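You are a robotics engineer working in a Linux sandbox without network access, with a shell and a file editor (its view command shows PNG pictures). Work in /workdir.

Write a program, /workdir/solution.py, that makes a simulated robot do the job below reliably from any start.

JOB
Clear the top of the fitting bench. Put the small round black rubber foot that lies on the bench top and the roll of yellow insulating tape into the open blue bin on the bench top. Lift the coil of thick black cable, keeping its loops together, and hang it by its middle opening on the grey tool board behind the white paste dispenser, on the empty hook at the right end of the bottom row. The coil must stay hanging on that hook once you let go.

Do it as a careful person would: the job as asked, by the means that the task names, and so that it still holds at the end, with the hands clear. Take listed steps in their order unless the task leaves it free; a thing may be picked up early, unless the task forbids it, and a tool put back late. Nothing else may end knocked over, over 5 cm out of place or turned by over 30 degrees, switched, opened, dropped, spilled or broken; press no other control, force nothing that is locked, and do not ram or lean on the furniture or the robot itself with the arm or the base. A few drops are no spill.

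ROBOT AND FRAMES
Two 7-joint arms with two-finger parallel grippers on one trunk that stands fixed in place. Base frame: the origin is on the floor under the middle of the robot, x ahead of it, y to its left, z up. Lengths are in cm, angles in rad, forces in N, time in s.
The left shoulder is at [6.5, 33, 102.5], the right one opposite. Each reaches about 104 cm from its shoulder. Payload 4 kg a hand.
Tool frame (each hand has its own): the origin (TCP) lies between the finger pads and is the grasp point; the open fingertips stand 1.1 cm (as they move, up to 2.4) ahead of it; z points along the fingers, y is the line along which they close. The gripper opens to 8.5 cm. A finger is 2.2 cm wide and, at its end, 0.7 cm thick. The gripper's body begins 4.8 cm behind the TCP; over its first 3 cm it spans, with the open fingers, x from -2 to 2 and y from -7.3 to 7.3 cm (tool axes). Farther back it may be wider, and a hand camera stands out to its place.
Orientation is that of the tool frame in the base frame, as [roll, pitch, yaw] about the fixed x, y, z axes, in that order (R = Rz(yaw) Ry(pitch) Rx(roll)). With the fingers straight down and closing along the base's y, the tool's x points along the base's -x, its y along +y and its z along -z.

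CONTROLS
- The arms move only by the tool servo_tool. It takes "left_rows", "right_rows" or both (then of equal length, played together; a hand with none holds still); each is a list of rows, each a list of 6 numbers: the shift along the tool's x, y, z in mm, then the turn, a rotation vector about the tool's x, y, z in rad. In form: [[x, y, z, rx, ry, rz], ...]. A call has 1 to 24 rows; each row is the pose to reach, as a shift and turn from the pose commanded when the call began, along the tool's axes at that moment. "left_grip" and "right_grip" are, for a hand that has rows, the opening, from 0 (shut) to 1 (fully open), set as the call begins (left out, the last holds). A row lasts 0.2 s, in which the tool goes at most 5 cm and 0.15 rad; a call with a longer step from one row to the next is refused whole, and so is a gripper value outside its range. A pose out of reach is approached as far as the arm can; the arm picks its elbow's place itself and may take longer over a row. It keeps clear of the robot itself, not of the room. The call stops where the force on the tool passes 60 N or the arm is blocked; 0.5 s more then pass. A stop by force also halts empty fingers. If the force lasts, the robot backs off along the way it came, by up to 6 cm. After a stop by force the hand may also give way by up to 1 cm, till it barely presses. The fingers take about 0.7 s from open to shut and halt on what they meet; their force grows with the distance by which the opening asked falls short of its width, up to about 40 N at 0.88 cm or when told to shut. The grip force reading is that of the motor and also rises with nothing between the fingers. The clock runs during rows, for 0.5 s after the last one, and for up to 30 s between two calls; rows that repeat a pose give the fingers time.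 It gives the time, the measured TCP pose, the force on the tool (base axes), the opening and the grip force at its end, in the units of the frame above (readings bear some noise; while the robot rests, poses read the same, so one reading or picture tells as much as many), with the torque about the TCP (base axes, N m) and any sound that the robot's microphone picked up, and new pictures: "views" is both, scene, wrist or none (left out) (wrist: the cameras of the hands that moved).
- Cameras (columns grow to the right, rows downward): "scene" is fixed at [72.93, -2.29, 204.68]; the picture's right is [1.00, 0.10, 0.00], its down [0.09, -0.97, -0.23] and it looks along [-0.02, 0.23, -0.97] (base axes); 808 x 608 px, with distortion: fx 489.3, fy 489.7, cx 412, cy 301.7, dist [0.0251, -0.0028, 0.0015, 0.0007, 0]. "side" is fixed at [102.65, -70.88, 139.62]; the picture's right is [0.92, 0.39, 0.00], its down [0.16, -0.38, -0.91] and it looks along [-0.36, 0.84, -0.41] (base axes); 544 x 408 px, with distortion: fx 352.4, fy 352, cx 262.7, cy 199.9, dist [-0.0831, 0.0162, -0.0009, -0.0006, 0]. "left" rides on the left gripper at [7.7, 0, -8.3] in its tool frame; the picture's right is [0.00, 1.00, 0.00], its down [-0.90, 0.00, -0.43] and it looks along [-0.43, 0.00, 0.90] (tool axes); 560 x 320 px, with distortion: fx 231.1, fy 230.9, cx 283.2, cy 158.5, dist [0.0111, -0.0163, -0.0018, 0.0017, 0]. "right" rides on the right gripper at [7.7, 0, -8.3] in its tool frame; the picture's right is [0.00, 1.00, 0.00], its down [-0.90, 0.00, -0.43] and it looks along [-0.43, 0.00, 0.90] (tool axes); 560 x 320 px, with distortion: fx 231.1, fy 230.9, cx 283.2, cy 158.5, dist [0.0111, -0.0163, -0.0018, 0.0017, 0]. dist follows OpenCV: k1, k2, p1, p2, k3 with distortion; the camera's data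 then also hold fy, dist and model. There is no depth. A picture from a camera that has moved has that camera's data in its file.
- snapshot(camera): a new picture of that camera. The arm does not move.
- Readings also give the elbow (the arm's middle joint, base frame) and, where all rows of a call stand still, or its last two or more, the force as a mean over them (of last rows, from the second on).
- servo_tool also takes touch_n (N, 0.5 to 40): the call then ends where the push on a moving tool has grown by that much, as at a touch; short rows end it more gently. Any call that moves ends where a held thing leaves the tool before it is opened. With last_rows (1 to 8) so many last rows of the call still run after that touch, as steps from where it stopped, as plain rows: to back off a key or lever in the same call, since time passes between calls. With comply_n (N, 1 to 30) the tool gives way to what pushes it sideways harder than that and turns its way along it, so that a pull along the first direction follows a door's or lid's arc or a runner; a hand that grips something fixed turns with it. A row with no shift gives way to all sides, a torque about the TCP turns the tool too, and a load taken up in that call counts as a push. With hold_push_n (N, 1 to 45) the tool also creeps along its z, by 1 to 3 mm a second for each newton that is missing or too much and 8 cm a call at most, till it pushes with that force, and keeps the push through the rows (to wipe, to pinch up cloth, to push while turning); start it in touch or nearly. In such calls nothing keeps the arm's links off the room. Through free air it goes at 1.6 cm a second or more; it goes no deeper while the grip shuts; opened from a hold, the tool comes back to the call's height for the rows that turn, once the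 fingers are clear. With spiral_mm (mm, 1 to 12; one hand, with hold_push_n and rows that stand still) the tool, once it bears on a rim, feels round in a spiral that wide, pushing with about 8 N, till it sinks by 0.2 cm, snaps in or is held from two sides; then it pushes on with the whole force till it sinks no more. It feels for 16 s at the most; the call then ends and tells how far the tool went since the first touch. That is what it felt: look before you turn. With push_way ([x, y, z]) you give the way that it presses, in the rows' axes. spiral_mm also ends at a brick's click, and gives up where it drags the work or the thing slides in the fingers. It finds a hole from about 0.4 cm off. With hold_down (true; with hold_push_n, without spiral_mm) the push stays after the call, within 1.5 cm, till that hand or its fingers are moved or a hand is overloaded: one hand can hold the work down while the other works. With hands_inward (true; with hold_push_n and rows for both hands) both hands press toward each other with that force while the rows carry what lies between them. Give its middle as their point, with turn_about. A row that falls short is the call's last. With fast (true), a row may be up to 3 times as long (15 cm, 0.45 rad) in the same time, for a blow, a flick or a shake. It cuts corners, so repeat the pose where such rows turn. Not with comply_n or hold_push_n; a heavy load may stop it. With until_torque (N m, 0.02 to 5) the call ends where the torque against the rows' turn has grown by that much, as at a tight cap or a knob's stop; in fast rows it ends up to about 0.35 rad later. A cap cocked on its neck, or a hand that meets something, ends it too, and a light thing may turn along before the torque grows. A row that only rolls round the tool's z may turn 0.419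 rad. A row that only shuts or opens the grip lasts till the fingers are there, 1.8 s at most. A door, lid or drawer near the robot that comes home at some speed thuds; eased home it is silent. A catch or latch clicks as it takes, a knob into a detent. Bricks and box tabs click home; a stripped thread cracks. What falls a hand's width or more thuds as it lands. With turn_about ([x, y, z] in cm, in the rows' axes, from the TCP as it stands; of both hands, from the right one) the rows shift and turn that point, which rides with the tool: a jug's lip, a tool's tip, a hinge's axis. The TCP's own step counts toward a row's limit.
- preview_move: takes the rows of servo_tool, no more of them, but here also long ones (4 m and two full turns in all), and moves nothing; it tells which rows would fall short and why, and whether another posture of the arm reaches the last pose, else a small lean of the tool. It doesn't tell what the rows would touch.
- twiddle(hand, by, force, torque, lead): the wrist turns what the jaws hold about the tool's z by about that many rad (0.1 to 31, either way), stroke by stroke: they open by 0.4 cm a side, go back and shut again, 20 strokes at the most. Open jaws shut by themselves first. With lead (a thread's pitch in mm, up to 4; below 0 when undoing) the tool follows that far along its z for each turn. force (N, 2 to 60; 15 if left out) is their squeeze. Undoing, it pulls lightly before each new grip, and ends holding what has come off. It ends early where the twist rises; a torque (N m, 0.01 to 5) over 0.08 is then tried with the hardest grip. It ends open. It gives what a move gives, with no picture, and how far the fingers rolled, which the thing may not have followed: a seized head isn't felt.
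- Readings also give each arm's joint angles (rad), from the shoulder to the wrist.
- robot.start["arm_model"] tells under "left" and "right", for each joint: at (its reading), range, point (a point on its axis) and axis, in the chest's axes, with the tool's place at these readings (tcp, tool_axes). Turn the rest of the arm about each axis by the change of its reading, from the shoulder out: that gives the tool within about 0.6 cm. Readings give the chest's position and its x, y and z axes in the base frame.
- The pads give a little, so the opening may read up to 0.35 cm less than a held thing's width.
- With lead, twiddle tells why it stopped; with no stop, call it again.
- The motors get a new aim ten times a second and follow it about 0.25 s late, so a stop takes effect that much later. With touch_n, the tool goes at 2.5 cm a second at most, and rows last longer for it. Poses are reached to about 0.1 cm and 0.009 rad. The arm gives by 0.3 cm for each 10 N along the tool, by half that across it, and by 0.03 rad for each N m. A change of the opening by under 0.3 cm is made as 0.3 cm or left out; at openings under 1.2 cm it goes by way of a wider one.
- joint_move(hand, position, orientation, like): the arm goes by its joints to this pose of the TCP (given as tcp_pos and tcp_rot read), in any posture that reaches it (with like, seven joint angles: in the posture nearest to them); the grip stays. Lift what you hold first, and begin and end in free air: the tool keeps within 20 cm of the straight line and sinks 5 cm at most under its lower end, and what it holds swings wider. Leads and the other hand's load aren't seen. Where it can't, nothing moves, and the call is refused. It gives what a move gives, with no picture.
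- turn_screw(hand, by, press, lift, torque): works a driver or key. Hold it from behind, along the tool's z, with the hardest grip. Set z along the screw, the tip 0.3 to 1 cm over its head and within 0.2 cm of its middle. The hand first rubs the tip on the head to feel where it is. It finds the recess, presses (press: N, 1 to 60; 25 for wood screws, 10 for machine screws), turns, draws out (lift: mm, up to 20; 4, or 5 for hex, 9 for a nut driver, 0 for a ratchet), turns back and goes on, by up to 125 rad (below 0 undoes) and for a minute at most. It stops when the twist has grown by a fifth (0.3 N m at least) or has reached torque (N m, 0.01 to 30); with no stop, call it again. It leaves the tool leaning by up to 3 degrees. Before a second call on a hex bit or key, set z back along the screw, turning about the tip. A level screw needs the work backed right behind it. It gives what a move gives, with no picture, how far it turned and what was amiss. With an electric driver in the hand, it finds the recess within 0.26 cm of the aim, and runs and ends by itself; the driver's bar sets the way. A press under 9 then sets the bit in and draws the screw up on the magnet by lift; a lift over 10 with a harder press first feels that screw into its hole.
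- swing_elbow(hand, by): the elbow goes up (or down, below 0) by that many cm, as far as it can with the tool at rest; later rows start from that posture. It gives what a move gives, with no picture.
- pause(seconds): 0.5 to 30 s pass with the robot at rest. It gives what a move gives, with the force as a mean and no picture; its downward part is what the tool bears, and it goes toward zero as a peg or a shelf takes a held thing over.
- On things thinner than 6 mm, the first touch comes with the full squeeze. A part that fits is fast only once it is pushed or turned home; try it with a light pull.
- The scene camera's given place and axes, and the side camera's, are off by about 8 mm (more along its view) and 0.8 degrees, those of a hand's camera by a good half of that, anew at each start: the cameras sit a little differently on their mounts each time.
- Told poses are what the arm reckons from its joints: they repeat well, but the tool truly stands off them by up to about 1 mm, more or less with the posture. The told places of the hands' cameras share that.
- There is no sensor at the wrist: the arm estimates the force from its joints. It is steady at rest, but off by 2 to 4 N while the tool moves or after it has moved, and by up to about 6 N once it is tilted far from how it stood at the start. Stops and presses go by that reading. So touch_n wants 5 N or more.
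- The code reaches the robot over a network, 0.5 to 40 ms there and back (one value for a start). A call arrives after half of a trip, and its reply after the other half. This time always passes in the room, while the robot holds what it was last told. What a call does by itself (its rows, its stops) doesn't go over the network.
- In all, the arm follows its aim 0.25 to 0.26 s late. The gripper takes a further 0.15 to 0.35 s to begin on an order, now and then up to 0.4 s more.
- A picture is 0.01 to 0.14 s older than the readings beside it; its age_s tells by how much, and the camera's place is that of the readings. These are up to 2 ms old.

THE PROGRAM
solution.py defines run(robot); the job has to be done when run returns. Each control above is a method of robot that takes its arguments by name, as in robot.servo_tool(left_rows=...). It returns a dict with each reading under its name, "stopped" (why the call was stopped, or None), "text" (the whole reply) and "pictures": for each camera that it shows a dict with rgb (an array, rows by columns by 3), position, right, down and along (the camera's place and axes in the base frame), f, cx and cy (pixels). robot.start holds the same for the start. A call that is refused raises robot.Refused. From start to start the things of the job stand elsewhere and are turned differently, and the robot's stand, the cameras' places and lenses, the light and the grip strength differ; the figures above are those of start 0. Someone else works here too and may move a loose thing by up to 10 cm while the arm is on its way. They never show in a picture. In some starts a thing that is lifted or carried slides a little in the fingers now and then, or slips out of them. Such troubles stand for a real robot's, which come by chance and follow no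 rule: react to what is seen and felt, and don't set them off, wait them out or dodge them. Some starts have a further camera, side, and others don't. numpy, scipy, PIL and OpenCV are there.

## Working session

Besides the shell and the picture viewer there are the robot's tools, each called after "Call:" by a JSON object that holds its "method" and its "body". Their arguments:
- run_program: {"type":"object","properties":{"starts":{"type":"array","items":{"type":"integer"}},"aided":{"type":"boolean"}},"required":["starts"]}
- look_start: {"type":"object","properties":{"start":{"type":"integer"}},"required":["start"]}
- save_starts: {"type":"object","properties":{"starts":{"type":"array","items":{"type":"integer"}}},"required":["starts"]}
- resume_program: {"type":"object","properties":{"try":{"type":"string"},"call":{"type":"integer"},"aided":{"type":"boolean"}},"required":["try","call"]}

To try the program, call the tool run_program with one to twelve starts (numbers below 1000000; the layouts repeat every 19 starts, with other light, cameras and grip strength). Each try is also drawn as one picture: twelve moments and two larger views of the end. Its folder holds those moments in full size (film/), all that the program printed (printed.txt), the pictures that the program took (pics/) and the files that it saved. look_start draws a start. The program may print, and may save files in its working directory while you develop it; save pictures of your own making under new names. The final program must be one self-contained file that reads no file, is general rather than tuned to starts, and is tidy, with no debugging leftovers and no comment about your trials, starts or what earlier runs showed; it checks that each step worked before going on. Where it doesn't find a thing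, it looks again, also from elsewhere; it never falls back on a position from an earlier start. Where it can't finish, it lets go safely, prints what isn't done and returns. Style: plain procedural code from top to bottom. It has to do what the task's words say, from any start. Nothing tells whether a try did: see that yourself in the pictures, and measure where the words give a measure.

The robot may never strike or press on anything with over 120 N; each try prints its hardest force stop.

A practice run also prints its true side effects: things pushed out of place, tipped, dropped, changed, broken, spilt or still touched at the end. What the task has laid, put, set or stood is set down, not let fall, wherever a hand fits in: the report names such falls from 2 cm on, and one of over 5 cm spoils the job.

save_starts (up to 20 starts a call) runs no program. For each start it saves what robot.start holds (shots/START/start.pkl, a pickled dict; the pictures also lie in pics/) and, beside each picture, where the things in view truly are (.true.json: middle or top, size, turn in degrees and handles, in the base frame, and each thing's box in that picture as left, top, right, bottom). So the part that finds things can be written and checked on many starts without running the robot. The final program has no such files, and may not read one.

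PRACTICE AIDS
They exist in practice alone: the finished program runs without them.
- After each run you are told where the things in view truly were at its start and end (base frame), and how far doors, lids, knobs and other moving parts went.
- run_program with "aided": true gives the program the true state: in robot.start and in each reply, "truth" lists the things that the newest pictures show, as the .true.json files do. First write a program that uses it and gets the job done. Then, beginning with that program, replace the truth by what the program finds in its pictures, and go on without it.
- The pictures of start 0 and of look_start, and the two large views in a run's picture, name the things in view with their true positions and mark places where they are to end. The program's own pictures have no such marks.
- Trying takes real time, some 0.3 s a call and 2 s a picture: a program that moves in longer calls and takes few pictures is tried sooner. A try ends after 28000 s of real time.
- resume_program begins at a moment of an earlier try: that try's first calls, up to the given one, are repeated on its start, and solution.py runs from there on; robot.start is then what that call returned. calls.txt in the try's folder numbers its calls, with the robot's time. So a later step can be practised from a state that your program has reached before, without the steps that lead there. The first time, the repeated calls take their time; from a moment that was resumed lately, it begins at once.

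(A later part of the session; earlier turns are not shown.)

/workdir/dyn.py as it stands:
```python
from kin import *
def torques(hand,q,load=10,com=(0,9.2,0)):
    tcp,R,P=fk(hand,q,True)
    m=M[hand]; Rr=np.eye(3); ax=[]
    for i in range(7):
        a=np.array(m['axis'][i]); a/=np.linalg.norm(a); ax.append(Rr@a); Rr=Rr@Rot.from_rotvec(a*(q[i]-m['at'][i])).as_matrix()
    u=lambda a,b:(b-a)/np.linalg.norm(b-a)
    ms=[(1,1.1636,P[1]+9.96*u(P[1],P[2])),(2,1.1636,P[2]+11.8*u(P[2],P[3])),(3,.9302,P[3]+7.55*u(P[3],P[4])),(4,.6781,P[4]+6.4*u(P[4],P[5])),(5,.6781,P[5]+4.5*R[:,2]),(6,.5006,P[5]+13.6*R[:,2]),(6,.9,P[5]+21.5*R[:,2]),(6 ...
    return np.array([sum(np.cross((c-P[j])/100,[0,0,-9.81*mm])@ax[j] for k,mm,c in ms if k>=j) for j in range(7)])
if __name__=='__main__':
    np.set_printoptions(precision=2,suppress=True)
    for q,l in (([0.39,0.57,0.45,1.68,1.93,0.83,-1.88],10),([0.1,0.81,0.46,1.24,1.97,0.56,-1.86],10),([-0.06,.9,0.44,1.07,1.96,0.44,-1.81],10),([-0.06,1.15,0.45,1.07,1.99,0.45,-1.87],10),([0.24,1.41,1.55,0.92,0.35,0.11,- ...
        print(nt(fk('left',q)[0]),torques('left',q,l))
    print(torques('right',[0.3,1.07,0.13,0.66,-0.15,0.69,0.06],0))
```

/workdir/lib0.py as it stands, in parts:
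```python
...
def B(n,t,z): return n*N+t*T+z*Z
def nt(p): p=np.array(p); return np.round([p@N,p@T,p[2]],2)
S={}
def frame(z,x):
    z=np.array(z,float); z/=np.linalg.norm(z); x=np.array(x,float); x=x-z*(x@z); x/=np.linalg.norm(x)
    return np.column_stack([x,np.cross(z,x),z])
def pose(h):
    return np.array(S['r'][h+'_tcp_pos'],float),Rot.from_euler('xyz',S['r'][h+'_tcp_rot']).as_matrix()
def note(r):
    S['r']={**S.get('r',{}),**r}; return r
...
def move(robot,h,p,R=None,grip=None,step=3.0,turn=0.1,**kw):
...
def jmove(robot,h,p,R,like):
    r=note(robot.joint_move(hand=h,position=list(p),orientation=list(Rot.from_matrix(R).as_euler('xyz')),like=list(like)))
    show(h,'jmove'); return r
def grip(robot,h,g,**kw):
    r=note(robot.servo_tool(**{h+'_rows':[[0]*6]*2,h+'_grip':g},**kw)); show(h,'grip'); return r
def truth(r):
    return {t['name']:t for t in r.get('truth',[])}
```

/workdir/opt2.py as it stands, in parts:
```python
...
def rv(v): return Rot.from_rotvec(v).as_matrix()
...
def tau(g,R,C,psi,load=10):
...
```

View /workdir/v/a.png

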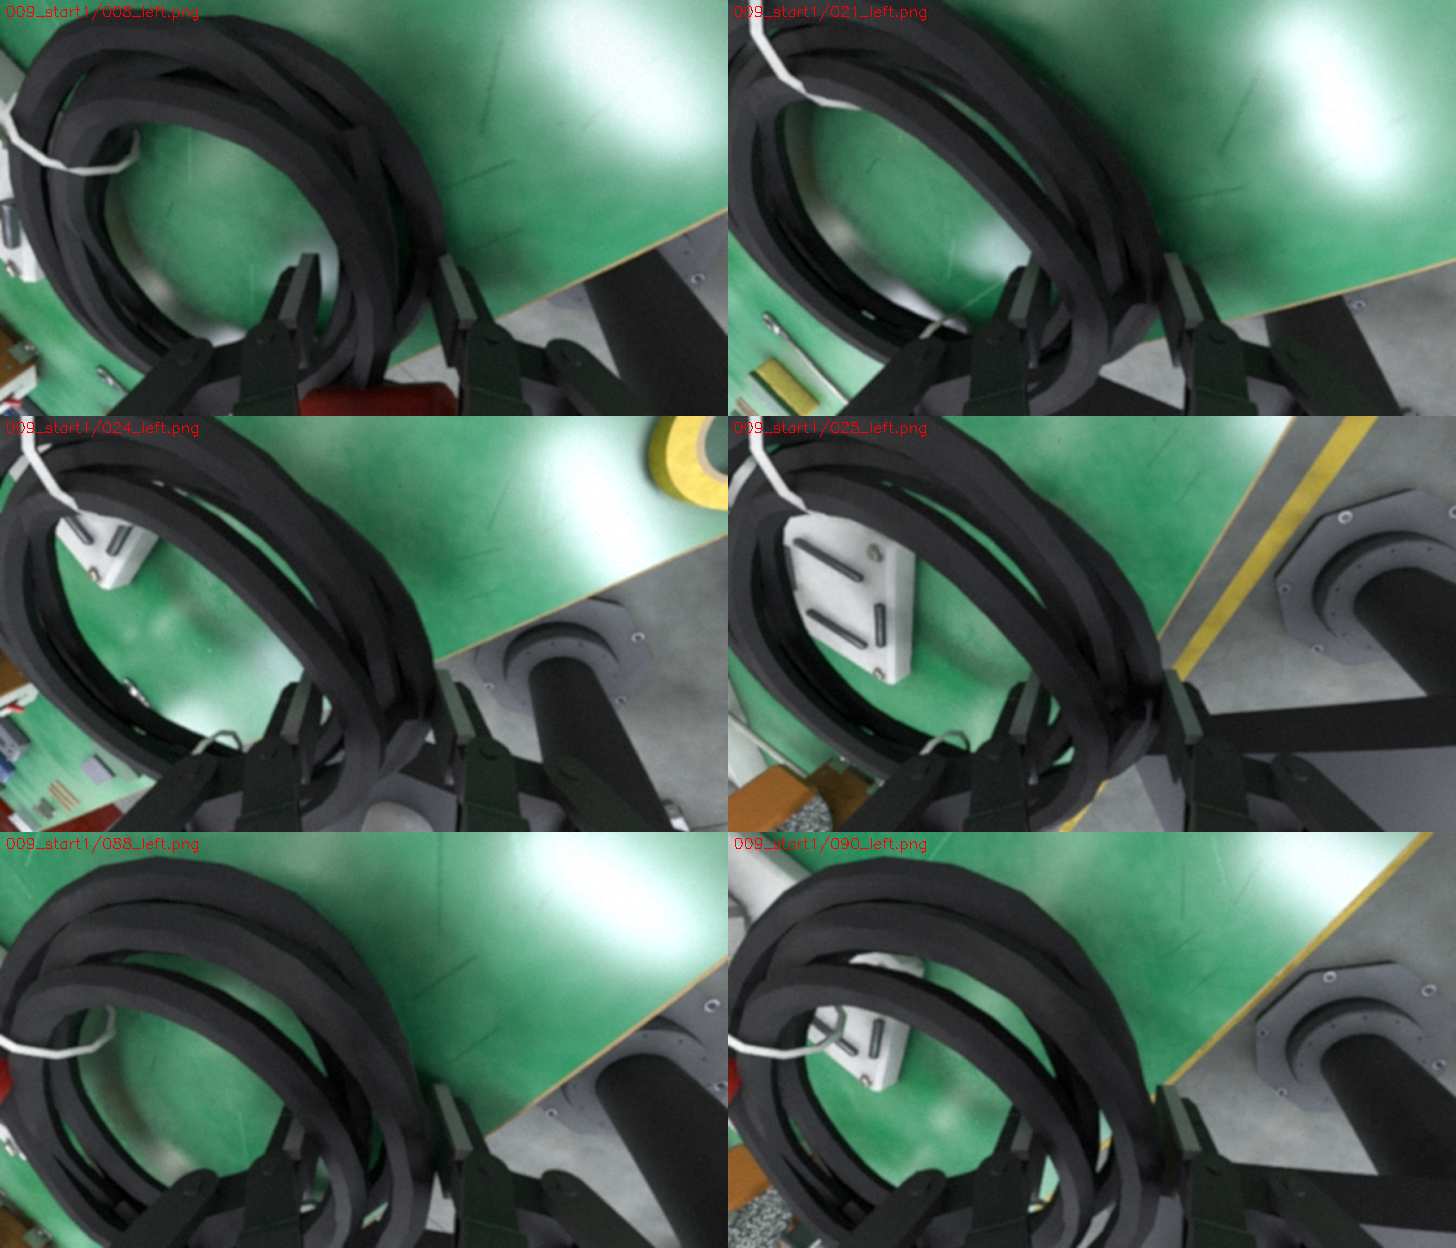

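```bash
cd /workdir; cat > opt3.py <<'E'
from opt2 import *
def pose2(ht,al,gam,yaw,roll,L=20.8,back=1.3,dz=5.5,nn=119.3):
    Q=rv(roll*N)@rv(-yaw*Z)
    u=Q@(N*np.sin(gam)+Z*np.cos(gam)); x=Q@T; ax=np.cross(u,x)  # ax: coil's underside normal
    z=ax*np.cos(al)+u*np.sin(al); R=frame(z,x)
    far=B(nn,ht,118+dz); g=far-L*u-back*z
    return g,R,far-L/2*u
for ht in (19.4,9.4):
  for al in (20,25):
    for yaw,roll in ((0,0),(0,15),(0,25),(15,0),(15,10),(-10,20)):
        o=[]
        for gam in (35,40,45,50,55):
            g,R,C=pose2(ht,*np.radians([al,gam,yaw,roll]))
            t=[tau(g,R,C,np.radians(p))[0] for p in (0,45,70)]
            o.append('%d: %.1f/%.1f/%.1f d%.0f'%(gam,*t,tau(g,R,C,0)[1]))
        g,R,C=pose2(ht,*np.radians([al,45,yaw,roll]))
        print(ht,al,yaw,roll,' | '.join(o),'W',nt(g-31*R[:,2])-[0,ht,0])
E
python3 opt3.py
```

```text
19.4 20 0 0 35: 35.4/32.7/31.9 d63 | 40: 34.8/32.2/31.6 d64 | 45: 34.4/31.9/31.4 d64 | 50: 34.2/32.0/31.6 d66 | 55: 34.1/32.3/32.1 d68 W [ 75.32   0.   122.44]
19.4 20 0 15 35: 34.6/31.8/31.0 d62 | 40: 34.3/31.4/30.8 d63 | 45: 34.0/31.4/30.9 d64 | 50: 34.0/31.8/31.3 d66 | 55: 34.2/32.5/32.2 d68 W [ 75.32  -0.27 122.48]
19.4 20 0 25 35: 34.2/31.2/30.4 d61 | 40: 33.9/31.0/30.3 d63 | 45: 33.8/31.1/30.5 d64 | 50: 33.9/31.6/31.2 d66 | 55: 34.2/32.6/32.3 d69 W [ 75.32  -0.45 122.54]
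19.4 20 15 0 35: 34.1/31.5/30.8 d58 | 40: 33.4/30.8/30.3 d59 | 45: 32.9/30.3/30.0 d60 | 50: 32.6/30.1/29.9 d61 | 55: 32.4/30.3/30.2 d63 W [ 76.82 -11.38 122.44]
19.4 20 15 10 35: 33.6/30.9/30.3 d58 | 40: 33.0/30.3/29.9 d59 | 45: 32.6/30.0/29.7 d60 | 50: 32.4/30.0/29.8 d62 | 55: 32.4/30.3/30.2 d64 W [ 76.82 -11.39 124.44]
19.4 20 -10 20 35: 35.9/33.6/32.8 d66 | 40: 35.7/33.5/32.9 d67 | 45: 35.7/33.8/33.3 d69 | 50: 35.8/34.5/34.2 d70 | 55: 37.2/36.6/36.5 d72 W [ 75.99   6.82 119.89]
19.4 25 0 0 35: 35.3/32.5/31.6 d62 | 40: 34.7/31.8/31.1 d62 | 45: 34.2/31.4/30.7 d63 | 50: 33.9/31.2/30.7 d64 | 55: 33.7/31.3/31.0 d66 W [ 74.24   0.   119.84]
19.4 25 0 15 35: 34.5/31.5/30.5 d61 | 40: 34.1/31.0/30.2 d61 | 45: 33.7/30.7/30.1 d62 | 50: 33.6/30.8/30.3 d64 | 55: 33.6/31.3/30.9 d66 W [ 74.24  -0.95 119.96]
19.4 25 0 25 35: 34.0/30.8/29.9 d60 | 40: 33.6/30.4/29.6 d61 | 45: 33.4/30.3/29.6 d62 | 50: 33.4/30.5/30.0 d64 | 55: 33.5/31.2/30.8 d66 W [ 74.24  -1.55 120.18]
19.4 25 15 0 35: 34.1/31.4/30.6 d57 | 40: 33.4/30.5/29.9 d57 | 45: 32.7/29.9/29.4 d58 | 50: 32.3/29.4/29.2 d59 | 55: 32.0/29.3/29.2 d61 W [ 75.78 -11.66 119.84]
19.4 25 15 10 35: 33.5/30.8/30.1 d57 | 40: 32.9/30.0/29.4 d57 | 45: 32.4/29.4/29.0 d58 | 50: 32.0/29.1/28.9 d60 | 55: 31.9/29.3/29.1 d62 W [ 75.78 -12.12 121.92]
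19.4 25 -10 20 35: 35.8/33.1/32.2 d65 | 40: 35.5/32.9/32.2 d65 | 45: 35.3/33.0/32.4 d67 | 50: 35.3/33.4/32.9 d68 | 55: 35.5/34.2/33.9 d71 W [ 74.92   6.1  117.38]
9.4 20 0 0 35: 33.0/29.6/28.8 d58 | 40: 32.4/28.9/28.3 d58 | 45: 31.9/28.5/28.0 d59 | 50: 31.6/28.3/28.0 d61 | 55: 31.4/28.5/28.3 d62 W [ 75.32   0.   122.44]
9.4 20 0 15 35: 32.5/28.9/28.1 d57 | 40: 31.9/28.3/27.7 d58 | 45: 31.6/28.0/27.5 d59 | 50: 31.4/28.0/27.7 d61 | 55: 31.4/28.4/28.2 d63 W [ 75.32  -0.27 122.48]
9.4 20 0 25 35: 32.1/28.5/27.7 d56 | 40: 31.7/27.9/27.3 d57 | 45: 31.4/27.7/27.2 d59 | 50: 31.3/27.8/27.5 d61 | 55: 31.4/28.4/28.1 d64 W [ 75.32  -0.45 122.54]
9.4 20 15 0 35: 32.2/29.6/29.0 d54 | 40: 31.5/28.8/28.4 d55 | 45: 30.9/28.1/28.0 d56 | 50: 30.5/27.8/27.8 d57 | 55: 30.3/27.8/27.9 d59 W [ 76.82 -11.38 122.44]
9.4 20 15 10 35: 31.8/29.1/28.6 d54 | 40: 31.2/28.3/28.0 d55 | 45: 30.7/27.7/27.6 d57 | 50: 30.4/27.5/27.5 d58 | 55: 30.3/27.6/27.8 d61 W [ 76.82 -11.39 124.44]
9.4 20 -10 20 35: 33.5/30.1/29.2 d60 | 40: 33.2/29.8/29.0 d61 | 45: 32.9/29.7/29.1 d62 | 50: 32.9/30.0/29.5 d64 | 55: 33.0/30.7/30.2 d67 W [ 75.99   6.82 119.89]
9.4 25 0 0 35: 33.1/29.6/28.6 d57 | 40: 32.3/28.7/27.9 d57 | 45: 31.7/28.0/27.5 d57 | 50: 31.3/27.6/27.2 d59 | 55: 31.0/27.5/27.3 d60 W [ 74.24   0.   119.84]
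9.4 25 0 15 35: 32.4/28.8/27.9 d55 | 40: 31.8/28.0/27.3 d56 | 45: 31.3/27.4/26.9 d57 | 50: 31.0/27.2/26.8 d59 | 55: 30.9/27.3/27.1 d61 W [ 74.24  -0.95 119.96]
9.4 25 0 25 35: 32.0/28.3/27.5 d55 | 40: 31.5/27.6/26.9 d55 | 45: 31.1/27.1/26.5 d57 | 50: 30.9/26.9/26.5 d59 | 55: 30.9/27.2/26.9 d61 W [ 74.24  -1.55 120.18]
9.4 25 15 0 35: 32.3/29.6/28.9 d53 | 40: 31.5/28.6/28.2 d53 | 45: 30.8/27.8/27.6 d54 | 50: 30.3/27.2/27.2 d55 | 55: 29.9/27.0/27.1 d57 W [ 75.78 -11.66 119.84]
9.4 25 15 10 35: 31.8/29.1/28.5 d53 | 40: 31.1/28.1/27.8 d53 | 45: 30.5/27.3/27.2 d54 | 50: 30.0/26.8/26.9 d56 | 55: 29.8/26.7/26.9 d58 W [ 75.78 -12.12 121.92]
9.4 25 -10 20 35: 33.5/29.9/28.8 d59 | 40: 33.0/29.4/28.4 d59 | 45: 32.7/29.1/28.3 d61 | 50: 32.5/29.2/28.5 d62 | 55: 32.5/29.6/29.0 d64 W [ 74.92   6.1  117.38]
```

```bash
cd /workdir; cat > ik2.py <<'E'
from opt2 import *
def elbow_for(hand,p,R,psi):
    sh=np.array([6,33,102.48]) if hand=='left' else np.array([6,-33,102.48])
    W=p-31*R[:,2]; d=np.linalg.norm(W-sh); u=(W-sh)/d; d=min(d,73.3)
    a=(d*d+42.08**2-31.43**2)/(2*d); h=np.sqrt(42.08**2-a*a)
    s=np.cross(u,Z); s/=np.linalg.norm(s); v=np.cross(s,u)
    return sh+a*u+h*(np.cos(psi)*v+np.sin(psi)*s)
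def ike(hand,p,R,psi,q0):
    rg=np.array(M[hand]['range']); q0=np.array(q0,float); E=elbow_for(hand,p,R,psi)
    def f(q):
        a,b,P=fk(hand,q,True); return np.r_[a-p,30*Rot.from_matrix(R.T@b).as_rotvec(),.05*(P[3]-E),.002*(q-q0)]
    r=least_squares(f,np.clip(q0,rg[:,0]+1e-3,rg[:,1]-1e-3),bounds=(rg[:,0],rg[:,1]))
    return r.x,np.linalg.norm(r.fun[:6]),nt(E)
if __name__=='__main__':
  print(M['left']['range'])
  al=np.radians(22)
  def Rof(gam,yaw=0):
    Q=rv(-np.radians(yaw)*Z); gam=np.radians(gam)
    u=Q@(N*np.sin(gam)+Z*np.cos(gam)); x=Q@T; ax=np.cross(u,x)
    return frame(ax*np.cos(al)+u*np.sin(al),x)
  for ht in (19.4,4.4):
    q=[.9,1,1.3,1.5,0,1,0]
    for n,z,gam in ((55,92,90),(62,95,90),(70,100,80),(80,106,60),(92,110,45),(103.5,109.3,45),(108,102,30),(112,100.5,15)):
        p=B(n,ht-2,z); R=Rof(gam,8)
        q,e,E=ike('left',p,R,np.radians(65),q)
        print(ht,n,z,gam,q,'%.2f'%e,'E',E,'W',nt(p-31*R[:,2]),'tau %.1f'%torques('left',q,10,(0,-9.6,5))[1])
E
python3 ik2.py
```

```text
[[-3.05433, 3.05433], [-2.19911, 2.19911], [-3.05433, 3.05433], [0.03491, 2.53073], [-3.05433, 3.05433], [-2.04204, 2.04204], [-3.05433, 3.05433]]
19.4 55 92 90 [ 1.26  0.94  1.64  1.97 -0.97  1.01  1.61] 0.00 E [ 12.86  12.05 126.66] W [ 43.5   15.78 120.74] tau 14.7
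19.4 62 95 90 [ 1.07  0.92  1.63  1.82 -0.97  1.09  1.67] 0.00 E [ 19.33  13.88 127.29] W [ 50.5   15.78 123.74] tau 16.5
19.4 70 100 80 [ 0.98  0.9   1.64  1.73 -0.97  0.97  1.71] 0.00 E [ 22.38  13.89 128.09] W [ 53.73  15.11 126.29] tau 17.2
19.4 80 106 60 [ 0.91  0.92  1.62  1.73 -1.15  0.62  1.87] 0.00 E [ 24.48  14.61 127.49] W [ 55.81  14.   125.09] tau 17.9
19.4 92 110 45 [ 0.68  0.99  1.5   1.6  -1.58  0.4   2.22] 0.00 E [ 32.56  16.12 124.97] W [ 63.74  13.43 122.11] tau 22.4
19.4 103.5 109.3 45 [ 0.36  1.07  1.37  1.24 -1.44  0.43  2.01] 0.00 E [ 43.83  14.37 122.14] W [ 75.24  13.43 121.41] tau 29.5
19.4 108 102 30 [ 0.33  1.37  1.39  1.29 -2.77  0.28  3.05] 0.02 E [ 47.23  16.37 113.74] W [ 77.6   13.13 106.31] tau 31.3
19.4 112 100.5 15 [ 0.21  1.84  1.95  1.11 -3.05  0.18  2.61] 0.11 E [ 51.84  15.01 106.86] W [81.53 13.12 96.72] tau 33.6
4.4 55 92 90 [ 1.23  0.85  1.92  2.34 -1.04  0.96  2.15] 0.00 E [ 14.95  10.48 129.63] W [ 43.5    0.78 120.74] tau 9.5
4.4 62 95 90 [ 1.    0.85  1.87  2.15 -1.04  1.07  2.19] 0.00 E [ 21.95  12.5  129.7 ] W [ 50.5    0.78 123.74] tau 11.5
4.4 70 100 80 [ 0.91  0.84  1.87  2.04 -1.14  1.    2.25] 0.00 E [ 25.09  12.43 130.24] W [ 53.73   0.11 126.29] tau 12.3
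4.4 80 106 60 [ 0.81  0.86  1.82  2.04 -1.55  0.78  2.55] 0.00 E [ 28.08  13.1  129.57] W [ 55.81  -1.   125.09] tau 13.6
4.4 92 110 45 [ 0.55  0.94  1.63  1.89 -2.05  0.7   2.86] 0.00 E [ 36.81  13.91 126.9 ] W [ 63.74  -1.57 122.11] tau 18.8
4.4 103.5 109.3 45 [ 0.25  1.02  1.46  1.53 -1.99  0.65  2.7 ] 0.00 E [ 46.77  11.47 124.11] W [ 75.24  -1.57 121.41] tau 26.0
4.4 108 102 30 [ 0.21  1.41  1.52  1.58 -2.82  0.72  3.05] 0.04 E [ 51.47  13.03 115.44] W [ 77.6   -1.87 106.31] tau 28.4
4.4 112 100.5 15 [-0.03  2.09  2.34  1.41 -3.05  0.54  2.18] 0.28 E [ 55.71  11.61 108.51] W [81.53 -1.88 96.72] tau 31.8
```

```bash
cd /workdir; cat > ik3.py <<'E'
from ik2 import *
al=np.radians(22)
def Rof(gam,yaw=0):
    Q=rv(-np.radians(yaw)*Z); gam=np.radians(gam)
    u=Q@(N*np.sin(gam)+Z*np.cos(gam)); x=Q@T; ax=np.cross(u,x)
    return frame(ax*np.cos(al)+u*np.sin(al),x)
for ht in (19.4,9.4):
    for yaw in (0,-25,-60,-90,-120,-150):
      for z in (81.5,):
        R=Rof(90,yaw); out=R[:,1]*[1,1,0]; out/=np.linalg.norm(out)
        p=B(61,ht-8,z)+10.8*out
        for psi in (30,60):
            q,e,E=ike('left',p,R,np.radians(psi),[1.1,.92,1.63,1.8,2.17,-1.05,-1.5])
            print(ht,yaw,psi,q,'%.2f'%e,'E',E,'W',nt(p-31*R[:,2]))
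    q=[1.1,.92,1.63,1.8,2.17,-1.05,-1.5]
    for n,z,gam in ((55,92,90),(70,100,80),(80,106,60),(92,110,45),(103.5,109.3,45),(108,102,30),(112,100.5,15)):
        p=B(n,ht-2,z); R=Rof(gam,8)
        q,e,E=ike('left',p,R,np.radians(65),q)
        print(ht,n,z,gam,q,'%.2f'%e,'E',E,'W',nt(p-31*R[:,2]),'tau %.1f'%torques('left',q,10,(0,-9.6,5))[1])
E
python3 ik3.py
```

```text
19.4 0 30 [ 1.1   0.67  0.93  2.26  2.52 -0.31 -2.11] 0.00 E [ 20.24   6.28 135.24] W [ 38.59  11.4  110.24]
19.4 0 60 [ 1.31  1.01  1.44  2.27  1.92 -0.75 -1.5 ] 0.00 E [ 10.45  12.63 124.19] W [ 38.59  11.4  110.24]
19.4 -25 30 [ 1.01  0.76  0.82  1.95  2.9  -0.63 -2.94] 0.00 E [ 21.76   9.63 132.68] W [ 40.69  20.87 110.24]
19.4 -25 60 [ 1.24  1.07  1.34  1.96  2.27 -0.9  -2.36] 0.00 E [ 12.29  14.76 122.26] W [ 40.69  20.87 110.24]
19.4 -60 30 [ 0.98  1.21  1.33  1.49  2.35 -1.33 -3.05] 0.10 E [ 29.48  14.47 127.79] W [ 49.79  30.81 110.24]
19.4 -60 60 [ 0.98  1.21  1.34  1.49  2.35 -1.33 -3.05] 0.02 E [ 22.01  19.14 119.16] W [ 49.79  30.81 110.24]
19.4 -90 30 [ 0.72  1.67  2.07  1.38  1.72 -2.04 -3.05] 5.71 E [ 38.65  15.86 123.13] W [ 61.    33.81 110.24]
19.4 -90 60 [ 0.72  1.67  2.07  1.38  1.72 -2.04 -3.05] 5.71 E [ 33.33  20.21 116.36] W [ 61.    33.81 110.24]
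19.4 -120 30 [ 0.57  1.61  2.    1.57  1.73 -2.04 -3.05] 15.36 E [ 47.37  13.91 119.5 ] W [ 72.21  30.81 110.24]
19.4 -120 60 [ 0.57  1.62  2.01  1.57  1.73 -2.04 -3.05] 15.36 E [ 43.83  17.9  114.23] W [ 72.21  30.81 110.24]
19.4 -150 30 [ 0.4   1.55  1.92  1.81  1.75 -2.04 -3.05] 23.00 E [ 53.04   9.97 119.14] W [ 80.41  22.61 110.24]
19.4 -150 60 [ 0.4   1.55  1.92  1.81  1.75 -2.04 -3.05] 23.00 E [ 50.31  14.39 114.02] W [ 80.41  22.61 110.24]
19.4 55 92 90 [ 1.26  0.94  1.64  1.97  2.17 -1.01 -1.54] 0.00 E [ 12.86  12.05 126.66] W [ 43.5   15.78 120.74] tau 14.7
19.4 70 100 80 [ 0.98  0.9   1.64  1.73  2.17 -0.97 -1.44] 0.00 E [ 22.38  13.89 128.09] W [ 53.73  15.11 126.29] tau 17.2
19.4 80 106 60 [ 0.91  0.92  1.62  1.73  1.99 -0.62 -1.28] 0.00 E [ 24.48  14.61 127.49] W [ 55.81  14.   125.09] tau 17.9
19.4 92 110 45 [ 0.68  0.99  1.5   1.6   1.56 -0.4  -0.93] 0.00 E [ 32.56  16.12 124.97] W [ 63.74  13.43 122.11] tau 22.4
19.4 103.5 109.3 45 [ 0.36  1.07  1.37  1.24  1.71 -0.43 -1.13] 0.00 E [ 43.83  14.37 122.14] W [ 75.24  13.43 121.41] tau 29.5
19.4 108 102 30 [ 0.3   1.29  1.25  1.29  0.09 -0.26  0.33] 0.00 E [ 47.23  16.37 113.74] W [ 77.6   13.13 106.31] tau 31.5
19.4 112 100.5 15 [ 0.19  1.45  1.16  1.12 -0.81 -0.48  1.12] 0.00 E [ 51.84  15.01 106.86] W [81.53 13.12 96.72] tau 34.2
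9.4 0 30 [ 0.97  0.55  0.94  2.53  1.84 -0.13 -1.23] 0.33 E [ 22.45   4.34 137.05] W [ 38.59   1.4  110.24]
9.4 0 60 [ 1.22  0.95  1.53  2.53  1.72 -0.71 -1.01] 0.47 E [ 14.1   12.93 126.22] W [ 38.59   1.4  110.24]
9.4 -25 30 [ 1.03  0.67  0.93  2.26  2.79 -0.42 -2.7 ] 0.00 E [ 21.99   6.8  135.17] W [ 40.69  10.87 110.24]
9.4 -25 60 [ 1.24  1.02  1.43  2.26  2.12 -0.77 -2.  ] 0.00 E [ 12.64  13.75 124.13] W [ 40.69  10.87 110.24]
9.4 -60 30 [ 0.93  0.95  1.1   1.83  2.59 -0.96 -3.05] 0.05 E [ 28.64  11.37 131.49] W [ 49.79  20.81 110.24]
9.4 -60 60 [ 1.    1.09  1.31  1.83  2.39 -1.09 -2.87] 0.00 E [ 20.59  17.8  121.47] W [ 49.79  20.81 110.24]
9.4 -90 30 [ 0.75  1.55  1.84  1.51  1.97 -1.83 -3.05] 0.26 E [ 37.37  12.97 127.91] W [ 61.    23.81 110.24]
9.4 -90 60 [ 0.75  1.56  1.85  1.51  1.96 -1.84 -3.05] 0.19 E [ 31.22  19.34 119.23] W [ 61.    23.81 110.24]
9.4 -120 30 [ 0.5   1.64  2.01  1.6   1.81 -2.04 -3.05] 8.86 E [ 46.09  11.31 124.93] W [ 72.21  20.81 110.24]
9.4 -120 60 [ 0.5   1.64  2.01  1.6   1.81 -2.04 -3.05] 8.86 E [ 41.78  17.59 117.43] W [ 72.21  20.81 110.24]
9.4 -150 30 [ 0.31  1.58  1.96  1.8   1.83 -2.04 -3.05] 16.84 E [ 52.57   7.2  123.8 ] W [ 80.41  12.61 110.24]
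9.4 -150 60 [ 0.31  1.58  1.96  1.81  1.83 -2.04 -3.05] 16.84 E [ 49.68  13.74 116.76] W [ 80.41  12.61 110.24]
9.4 55 92 90 [ 1.27  0.89  1.82  2.23  2.12 -0.97 -1.2 ] 0.00 E [ 13.48  10.71 128.62] W [ 43.5    5.78 120.74] tau 10.9
9.4 70 100 80 [ 0.95  0.85  1.79  1.95  2.06 -0.97 -1.08] 0.00 E [ 23.44  12.8  129.62] W [ 53.73   5.11 126.29] tau 13.6
9.4 80 106 60 [ 0.87  0.87  1.75  1.95  1.7  -0.7  -0.8 ] 0.00 E [ 26.12  13.57 128.97] W [ 55.81   4.   125.09] tau 14.6
9.4 92 110 45 [ 0.61  0.95  1.59  1.81  1.18 -0.58 -0.43] 0.00 E [ 34.75  14.8  126.37] W [ 63.74   3.43 122.11] tau 19.6
9.4 103.5 109.3 45 [ 0.31  1.03  1.44  1.45  1.27 -0.56 -0.61] 0.00 E [ 45.29  12.7  123.6 ] W [ 75.24   3.43 121.41] tau 26.8
9.4 108 102 30 [ 0.23  1.25  1.27  1.5   0.18 -0.53  0.28] 0.00 E [ 49.62  14.49 115.01] W [ 77.6    3.13 106.31] tau 29.4
9.4 112 100.5 15 [ 0.12  1.42  1.17  1.34 -0.47 -0.68  0.78] 0.00 E [ 54.01  13.16 108.12] W [81.53  3.12 96.72] tau 32.1
```

```bash
cd /workdir; cat > ik4.py <<'E'
from ik2 import *
al=np.radians(22)
def Rof(gam,yaw=0):
    Q=rv(-np.radians(yaw)*Z); gam=np.radians(gam)
    u=Q@(N*np.sin(gam)+Z*np.cos(gam)); x=Q@T; ax=np.cross(u,x)
    return frame(ax*np.cos(al)+u*np.sin(al),x)
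com=np.array([0,-9.6,5.2])
for ht in (19.4,9.4,4.4):
  for yaw1,ps1,gam2,ps2 in ((-30,20,25,60),(-30,0,35,60),):
    R=Rof(90,yaw1); p=B(66,ht+2,95)-R@com
    q1,e,E=ike('left',p,R,np.radians(ps1),[.5,.5,.5,1.8,-.3,1.05,.5]); print(ht,'S1',q1,'%.2f'%e,E)
    R=Rof(gam2,5); p=B(88,ht+2,106)
    q2,e,E=ike('left',p,R,np.radians(ps2),[.6,1.2,1.3,1.8,0,-.5,.5]); print(ht,'S2',q2,'%.2f'%e,E)
    for s in np.linspace(0,1,6):
        a,b,P=fk('left',q1+s*(q2-q1),True); print('     ',nt(a)-[0,ht,0],'coil',nt(a+b@com)-[0,ht,0],'z',nt(b[:,2]),'x',nt(b[:,0]))
E
python3 ik4.py
```

```text
19.4 S1 [ 0.73  0.69  0.56  1.29  0.04  1.25 -0.03] 0.00 [ 29.75   7.91 134.68]
19.4 S2 [ 0.8   1.14  1.26  1.76 -0.8  -0.33  1.21] 0.00 [ 28.01  19.45 119.36]
      [56.6   7.42 96.23] coil [66.  2. 95.] z [ 0.32 -0.19 -0.93] x [0.5  0.87 0.  ]
      [61.88 10.47 90.84] coil [72.07  6.72 89.71] z [ 0.39 -0.04 -0.92] x [0.35 0.93 0.11]
      [68.94 11.73 88.54] coil [79.6   9.37 88.87] z [ 0.53  0.07 -0.84] x [0.2  0.96 0.21]
      [76.99 10.68 90.12] coil [87.38  9.33 93.19] z [ 0.72  0.14 -0.68] x [0.05 0.97 0.25]
      [84.17  7.22 96.06] coil [ 92.98   6.68 102.48] z [ 0.9   0.14 -0.41] x [-0.07  0.98  0.18]
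      [ 88.   2. 106.] coil [ 93.67   2.5  115.31] z [ 0.99  0.09 -0.05] x [-0.09  1.    0.  ]
19.4 S1 [ 0.45  0.65  0.04  1.27  0.37  1.3  -0.27] 0.00 [ 36.4    4.95 135.87]
19.4 S2 [ 0.8   1.06  1.32  1.71 -0.18 -0.09  0.69] 0.00 [ 27.92  18.01 122.34]
      [56.6   7.42 96.23] coil [66.  2. 95.] z [ 0.32 -0.19 -0.93] x [0.5  0.87 0.  ]
      [62.37  7.89 90.34] coil [72.31  3.47 89.51] z [ 0.39 -0.13 -0.91] x [0.41 0.91 0.04]
      [69.4   7.1  87.48] coil [79.78  3.71 87.87] z [ 0.51 -0.08 -0.86] x [0.31 0.95 0.09]
      [77.1   5.45 88.75] coil [87.49  3.21 91.25] z [ 0.67 -0.03 -0.74] x [0.18 0.98 0.13]
      [84.01  3.53 94.93] coil [ 93.51   2.62 100.24] z [ 0.85  0.03 -0.53] x [0.04 0.99 0.11]
      [ 88.   2. 106.] coil [ 95.2    2.63 114.18] z [ 0.97  0.08 -0.22] x [-0.09  1.    0.  ]
9.4 S1 [0.82 0.51 0.71 1.65 0.06 1.06 0.04] 0.00 [ 27.43   1.95 138.92]
9.4 S2 [ 0.74  1.1   1.31  2.02 -0.28 -0.57  0.73] 0.00 [ 30.45  18.64 120.88]
      [56.6   7.42 96.23] coil [66.  2. 95.] z [ 0.32 -0.19 -0.93] x [0.5  0.87 0.  ]
      [64.38  8.62 92.46] coil [74.26  3.97 92.33] z [ 0.47 -0.1  -0.88] x [0.42 0.9  0.12]
      [72.52  8.04 91.45] coil [82.58  4.21 93.24] z [ 0.64 -0.04 -0.77] x [0.31 0.93 0.21]
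      [79.96  6.14 93.55] coil [89.57  3.31 97.9 ] z [ 0.81 -0.   -0.59] x [0.17 0.96 0.24]
      [85.5   3.76 98.65] coil [ 93.68   2.32 105.74] z [ 0.94  0.03 -0.34] x [0.03 0.99 0.17]
      [ 88.   2. 106.] coil [ 93.67   2.5  115.31] z [ 0.99  0.09 -0.05] x [-0.09  1.    0.  ]
9.4 S1 [ 0.39  0.45  0.05  1.63  0.4   1.13 -0.27] 0.00 [ 35.2   -2.33 140.32]
9.4 S2 [ 0.76  1.02  1.4   1.97  0.23 -0.38  0.36] 0.00 [ 29.67  16.97 124.07]
      [56.6   7.42 96.23] coil [66.  2. 95.] z [ 0.32 -0.19 -0.93] x [0.5  0.87 0.  ]
      [63.98  7.27 90.7 ] coil [73.69  2.3  90.14] z [ 0.41 -0.15 -0.9 ] x [0.46 0.89 0.06]
      [71.85  5.54 88.29] coil [81.86  1.27 89.19] z [ 0.55 -0.11 -0.83] x [0.38 0.92 0.13]
      [79.42  3.24 89.97] coil [89.39  0.05 93.06] z [ 0.71 -0.08 -0.7 ] x [0.26 0.95 0.16]
      [85.36  1.65 96.08] coil [ 94.53   0.09 101.79] z [ 0.87 -0.02 -0.49] x [0.09 0.99 0.12]
      [ 88.   2. 106.] coil [ 95.2    2.63 114.18] z [ 0.97  0.08 -0.22] x [-0.09  1.   -0.  ]
4.4 S1 [0.89 0.44 0.82 1.8  0.08 0.98 0.1 ] 0.00 [ 26.39  -0.9  140.4 ]
4.4 S2 [ 0.67  1.09  1.33  2.13 -0.14 -0.72  0.62] 0.00 [ 32.88  18.09 121.46]
      [56.6   7.42 96.23] coil [66.  2. 95.] z [ 0.32 -0.19 -0.93] x [0.5  0.87 0.  ]
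      [65.16  8.21 93.3 ] coil [74.93  3.34 93.52] z [ 0.49 -0.12 -0.86] x [0.44 0.89 0.13]
      [73.58  7.24 93.  ] coil [83.4   3.05 95.33] z [ 0.67 -0.07 -0.73] x [0.34 0.91 0.22]
      [80.81  5.19 95.39] coil [ 90.06   2.01 100.26] z [ 0.84 -0.04 -0.55] x [0.2  0.95 0.24]
      [ 85.85   3.08 100.05] coil [ 93.72   1.43 107.44] z [ 0.95  0.01 -0.31] x [0.05 0.98 0.17]
      [ 88.   2. 106.] coil [ 93.67   2.5  115.31] z [ 0.99  0.09 -0.05] x [-0.09  1.    0.  ]
4.4 S1 [ 0.34  0.36  0.05  1.78  0.42  1.06 -0.25] 0.00 [ 34.38  -5.92 141.86]
4.4 S2 [ 0.7   1.    1.44  2.07  0.3  -0.54  0.34] 0.00 [ 31.64  16.37 124.77]
      [56.6   7.42 96.23] coil [66.  2. 95.] z [ 0.32 -0.19 -0.93] x [0.5  0.87 0.  ]
      [64.09  7.34 90.68] coil [73.73  2.26 89.99] z [ 0.4  -0.14 -0.91] x [0.47 0.88 0.07]
      [72.06  5.47 88.23] coil [81.98  0.96 88.98] z [ 0.54 -0.11 -0.84] x [0.4  0.91 0.14]
      [79.66  2.92 89.93] coil [89.57 -0.55 92.92] z [ 0.71 -0.08 -0.7 ] x [0.28 0.94 0.18]
      [85.54  1.25 96.12] coil [ 94.69  -0.52 101.81] z [ 0.87 -0.02 -0.49] x [0.1  0.98 0.14]
      [ 88.   2. 106.] coil [ 95.2    2.63 114.18] z [ 0.97  0.08 -0.22] x [-0.09  1.   -0.  ]
```

```bash
cd /workdir; cat > ex7.py <<'E'
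def rz(a): return Rot.from_rotvec(a*Z).as_matrix()
def rv(v): return Rot.from_rotvec(v).as_matrix()
def rim(th,a=10.4,b=8.7):
    d=np.array([np.cos(th),np.sin(th),0]); r=1/np.hypot(d[0]/a,d[1]/b); p=r*d
    n=np.array([p[0]/a/a,p[1]/b/b,0]); return p,n/np.linalg.norm(n)
def rep(r,tag):
    c=truth(r).get('tied cable coil'); p,R=pose('left')
    if c: print('   COIL',tag,'world',nt(c['centre']),'inhand',R.T@(np.array(c['centre'])-p),'yaw',c['yaw'],'tilt',c['tilt'],c['foot_top_z'],'w',r['left_width'],r['left_grip_force'],'E',nt(r['left_elbow']))
    else: print('   COIL',tag,'unseen')
al=np.radians(22)
def Rof(gam,yaw=0):
    Q=rv(-np.radians(yaw)*Z); gam=np.radians(gam)
    u=Q@(N*np.sin(gam)+Z*np.cos(gam)); x=Q@T; ax=np.cross(u,x)
    return frame(ax*np.cos(al)+u*np.sin(al),x)
def run(robot):
    note(robot.start); tr=truth(robot.start)
    ht=nt(tr['parts bin']['centre'])[1]-54.6
    c=tr['tied cable coil']; C=np.array(c['centre']); C[2]=80.0; Rc=rz(np.radians(c['yaw']))
    jmove(robot,'right',B(25,55,118),frame(-Z+.6*N,N),[0.3,0.3,0,1.3,0,1.,0.5])
    th=max((0,np.pi),key=lambda th:(Rc@rim(th)[1])@(T-.5*N))
    p,n=rim(th); out=Rc@n; g=C+Rc@p
    z=-Z*np.cos(al)-out*np.sin(al); R=frame(z,np.cross(Z,out)); g=g-z*1.3
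    jmove(robot,'left',g-18*z,R,[0.7,0.7,0.6,1.3,0,1.3,0])
    r=move(robot,'left',g-4*z,R,grip=.75,views='wrist')
    r=move(robot,'left',g,R,step=.5,touch_n=10)
    grip(robot,'left',0); r=grip(robot,'left',0,views='wrist'); rep(r,'gripped')
    p,R=pose('left'); com=R.T@(C-p); far=R.T@(2*C-(C+Rc@rim(th)[0])-p); print(com,far)
    r=move(robot,'left',p+10*Z,R,step=1.5,views='wrist'); rep(r,'lifted')
    R=Rof(80,-15); r=move(robot,'left',B(68,ht+2,102)-R@com,R,step=2,turn=.07,views='wrist'); rep(r,'S1')
    R=Rof(28,5); jmove(robot,'left',B(86,ht+2,108),R,[.8,1.1,1.3,1.9,-.3,-.5,.7]); rep(note(robot.snapshot(camera='left')),'S2')
    R=Rof(45,8)
    def at(n,z,R): return B(n,ht,z)-R@far
    r=move(robot,'left',at(108,124,R),R,step=2,turn=.07,views='both'); rep(r,'near')
    r=move(robot,'left',at(119,124,R),R,step=1,views='wrist'); rep(r,'over')
    r=move(robot,'left',at(119,120,R),R,step=.4,views='wrist'); rep(r,'on')
    for gam,zz in ((35,119.8),(25,119.6),(15,119.5)):
        R=Rof(gam,8*gam/45)
        r=move(robot,'left',at(119.3,zz,R),R,step=.6,turn=.03,views='wrist'); rep(r,'gam%d'%gam)
    r=grip(robot,'left',.68); r=grip(robot,'left',.9,views='wrist'); rep(r,'open')
    p,R=pose('left')
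    r=move(robot,'left',p-10*N,R,step=1,views='wrist'); rep(r,'back')
    r=move(robot,'left',B(88,ht+2,112),Rof(25,0),views='both'); rep(r,'look')
E
cat lib0.py ex7.py > solution.py
```

```text
(no output)
```

Call:
{"method": "run_program", "body": {"starts": [0], "aided": true}}

```text
start 0: the program crashed; ended at 35 s after 10 calls; force stops 0; side effects: none; picture: runs/010_start0/film.png
truly, at the start (base frame, cm): rubber foot middle [62.9, 13.0, 78.8], turned 26.0 degrees; parts bin middle [95.6, -9.1, 82.8], turned 45.0 degrees; insulating tape middle [70.1, 4.3, 78.9], turned 135.0 degrees; tied cable coil middle [51.2, 35.6, 81.2], turned 135.0 degrees; bottom right middle tool board hook top [98.2, 70.7, 117.7], turned -45.0 degrees; paste dispenser lever middle [57.2, 57.2, 116.5], turned to -0.0 degrees (shut 0.0, open 70.0); paste dispenser ram middle [52.7, 59.8, 100.0], slid to -0.0 (shut 0.0, open 6.0)
truly, at the end (base frame, cm): rubber foot middle [62.9, 13.0, 78.8], turned 26.0 degrees; parts bin middle [95.6, -9.1, 82.8], turned 45.0 degrees; insulating tape middle [70.1, 4.3, 78.9], turned 135.0 degrees; tied cable coil middle [52.0, 34.7, 81.2], turned 135.0 degrees; bottom right middle tool board hook top [98.2, 70.7, 117.7], turned -45.0 degrees; paste dispenser lever middle [57.2, 57.2, 116.5], turned to -0.0 degrees (shut 0.0, open 70.0); paste dispenser ram middle [52.7, 59.8, 100.0], slid to -0.0 (shut 0.0, open 6.0); driver cord middle [81.7, 27.8, 78.6]; driver controller torque dial middle [97.1, 35.6, 82.0], turned to 0.0 degrees (shut 0.0, open 240.0); driver controller middle [105.7, 39.2, 84.1], turned -45.0 degrees; driver controller power switch middle [103.2, 29.6, 84.1], turned to -0.0 degrees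 (shut 0.0, open 60.0); nut driver middle [83.9, 81.4, 127.6], turned -120.0 degrees; mains cord middle [106.6, 54.6, 79.3]
truly, parts that move: paste dispenser lever turns from 0 (shut) to 70 (open) degrees: -0 at the start, -0 to -0 on the way, -0 at the end; paste dispenser ram slides from 0 (shut) to 60 (open) mm: -0 at the start, -0 to -0 on the way, -0 at the end; screwdriver bit turns from 0 (shut) to 360 (open) degrees: 0 at the start, 0 to 0 on the way, 0 at the end; driver controller torque dial turns from 0 (shut) to 240 (open) degrees: 0 at the start, 0 to 0 on the way, 0 at the end; driver controller power switch turns from 0 (shut) to 60 (open) degrees: -0 at the start, -0 to -0 on the way, -0 at the end
] F [-1.2   0.21 -0.3 ] M [0.03 0.35 0.  ] w 6.43 0.1 q [ 0.36  1.01  0.33  1.1  -0.06  1.38 -0.9 ] stop None
grip left t 22.5 p [61.47 21.73 81.43] z [-0.01 -0.37 -0.93] F [-4.81 -2.4   3.8 ] M [-0.08  0.59 -0.07] w 4.56 38.6 q [ 0.35  0.99  0.33  1.11 -0.06  1.37 -0.89] stop None
grip left t 23.4 p [61.47 21.73 81.44] z [-0.   -0.36 -0.93] F [-4.31 -2.19  4.  ] M [-0.07  0.35  0.01] w 4.51 37.7 q [ 0.35  0.99  0.33  1.12 -0.06  1.36 -0.89] stop None
   COIL gripped world [61.38 11.03 81.2 ] inhand [-0.07 -9.87  4.13] yaw 135.0 tilt 0 [78.0, 84.4] w 4.51 37.7 E [ 42.84  12.88 125.3 ]
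[-0.07 -9.44  5.25] [ -0.05 -19.12   9.04]
move left t 25.1 p [61.43 22.01 91.06] z [ 0.   -0.38 -0.93] F [-2.19  0.64 -1.1 ] M [ 0.11  0.35 -0.03] w 1.28 1.5 q [ 0.36  0.9   0.35  0.99 -0.03  1.58 -0.88] stop stopped in row 7 (left hand): the held thing left the tool; the commanded pose is now the measured one
   COIL lifted world [61.31 12.23 81.2 ] inhand [-0.1  -5.35 12.81] yaw 135.0 tilt 0 [78.0, 84.4] w 1.28 1.5 E [ 41.71  10.76 128.5 ]
move left t 29.7 p [ 57.6   24.34 101.37] z [ 0.51 -0.14 -0.85] F [ 0.78 -1.06  0.1 ] M [-0.2  -0.06  0.15] w 0.0 29.0 q [ 0.61  0.51  0.18  1.44  0.51  1.2  -0.12] stop None
   COIL S1 world [61.31 12.23 81.2 ] inhand [-10.69   5.05  20.67] yaw 135.0 tilt 0 [78.0, 84.4] w 0.0 29.0 E [ 31.75   1.19 139.1 ]
jmove left t 35.4 p [ 85.97  21.43 107.98] z [ 0.99  0.09 -0.11] F [-2.33  1.2   0.1 ] M [-0.06  0.17  0.63] w 0.0 28.6 q [ 0.89  1.16  1.42  1.78 -0.34 -0.17  0.74] stop None
Traceback (most recent call last):
  File "solution.py", line 70, in run
    R=Rof(28,5); jmove(robot,'left',B(86,ht+2,108),R,[.8,1.1,1.3,1.9,-.3,-.5,.7]); rep(note(robot.snapshot(camera='left')),'S2')
                                                                                   ~~~^^^^^^^^^^^^^^^^^^^^^^^^^^^^^^^^^^^^^^^^^^
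  File "solution.py", line 48, in rep
    if c: print('   COIL',tag,'world',nt(c['centre']),'inhand',R.T@(np.array(c['centre'])-p),'yaw',c['yaw'],'tilt',c['tilt'],c['foot_top_z'],'w',r['left_width'],r['left_grip_force'],'E',nt(r['left_elbow']))
                                                                                                                                                 ~^^^^^^^^^^^^^^
KeyError: 'left_width'
```

```bash
cd /workdir; sed -n 1,6p runs/010_start0/printed.txt | cut -c1-220; cat > ex8.py <<'E'
def rz(a): return Rot.from_rotvec(a*Z).as_matrix()
def rv(v): return Rot.from_rotvec(v).as_matrix()
def rim(th,a=10.4,b=8.7):
    d=np.array([np.cos(th),np.sin(th),0]); r=1/np.hypot(d[0]/a,d[1]/b); p=r*d
    n=np.array([p[0]/a/a,p[1]/b/b,0]); return p,n/np.linalg.norm(n)
def rep(r,tag):
    c=truth(r).get('tied cable coil'); p,R=pose('left'); r=S['r']
    if c: print('   COIL',tag,'tcp',nt(p),'world',nt(c['centre']),'inhand',R.T@(np.array(c['centre'])-p),'yaw',c['yaw'],'tilt',c['tilt'],'w',r['left_width'],r['left_grip_force'],'Fz',r['left_ft_force'][2],(r['stopped'] or '')[30:70])
    else: print('   COIL',tag,'unseen')
def run(robot):
    note(robot.start); tr=truth(robot.start)
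    c=tr['tied cable coil']; C0=np.array(c['centre'])
    r=jmove(robot,'left',C0+28*Z,frame(-Z,N),[0.5,0.6,0.4,1.3,0,1.3,-.7])
    r=note(robot.snapshot(camera='left'))
    for al,back in ((22,1.3),(22,1.3),(20,1.05),(22,.9),(25,1.2),(15,.7),(15,.3),(10,.3)):
        print('TEST',al,back); al=np.radians(al)
        c=truth(r)['tied cable coil']; C=np.array(c['centre']); C[2]=80.0; Rc=rz(np.radians(c['yaw']))
        th=max((0,np.pi),key=lambda th:(Rc@rim(th)[1])@(T-.5*N))
        p,n=rim(th); out=Rc@n; g=C+Rc@p
        z=-Z*np.cos(al)-out*np.sin(al); R=frame(z,np.cross(Z,out)); g=g-z*back
        move(robot,'left',g-5*z,R,grip=0.72)
        r=move(robot,'left',g,R,step=.5,touch_n=10)
        grip(robot,'left',0); r=grip(robot,'left',0,views='wrist'); rep(r,'gripped')
        p1,R1=pose('left')
        r=move(robot,'left',p1+2*Z,R1,step=.5,views='wrist'); rep(r,'up2')
        r=move(robot,'left',p1+8*Z,R1,step=1.5,views='wrist'); rep(r,'up8')
        r=move(robot,'left',p1+.1*Z+C0*[1,1,0]-C*[1,1,0],R1,step=1.5)
        grip(robot,'left',.72)
        p,R=pose('left')
        r=move(robot,'left',p-10*R[:,2],R,views='wrist')
E
cat lib0.py ex8.py > solution.py
```

```text
jmove right t 5.3 p [ 24.98  55.01 118.01] z [ 0.52  0.   -0.86] F [-1.2  -1.91  1.5 ] M [-0.11  0.14 -0.03] w 8.51 0.1 q [-0.03  0.19 -0.04  1.36 -0.38  1.21  0.83] stop None
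jmove left t 16.6 p [61.36 28.66 97.92] z [ 0.01 -0.37 -0.93] F [-1.98 -1.56 -0.1 ] M [-0.27  0.31  0.03] w 8.51 0.0 q [ 0.33  1.08  0.39  0.37 -0.11  2.03 -0.9 ] stop None
move left t 18.3 p [61.26 23.43 84.87] z [-0.   -0.37 -0.93] F [-3.39  0.57 -2.2 ] M [ 0.08  0.5  -0.11] w 6.43 0.0 q [ 0.36  0.99  0.34  1.   -0.05  1.49 -0.9 ] stop None
move left t 20.6 p [61.45 21.93 81.21] z [-0.   -0.37 -0.93] F [-1.2   0.21 -0.3 ] M [0.03 0.35 0.  ] w 6.43 0.1 q [ 0.36  1.01  0.33  1.1  -0.06  1.38 -0.9 ] stop None
grip left t 22.5 p [61.47 21.73 81.43] z [-0.01 -0.37 -0.93] F [-4.81 -2.4   3.8 ] M [-0.08  0.59 -0.07] w 4.56 38.6 q [ 0.35  0.99  0.33  1.11 -0.06  1.37 -0.89] stop None
grip left t 23.4 p [61.47 21.73 81.44] z [-0.   -0.36 -0.93] F [-4.31 -2.19  4.  ] M [-0.07  0.35  0.01] w 4.51 37.7 q [ 0.35  0.99  0.33  1.12 -0.06  1.36 -0.89] stop None
```

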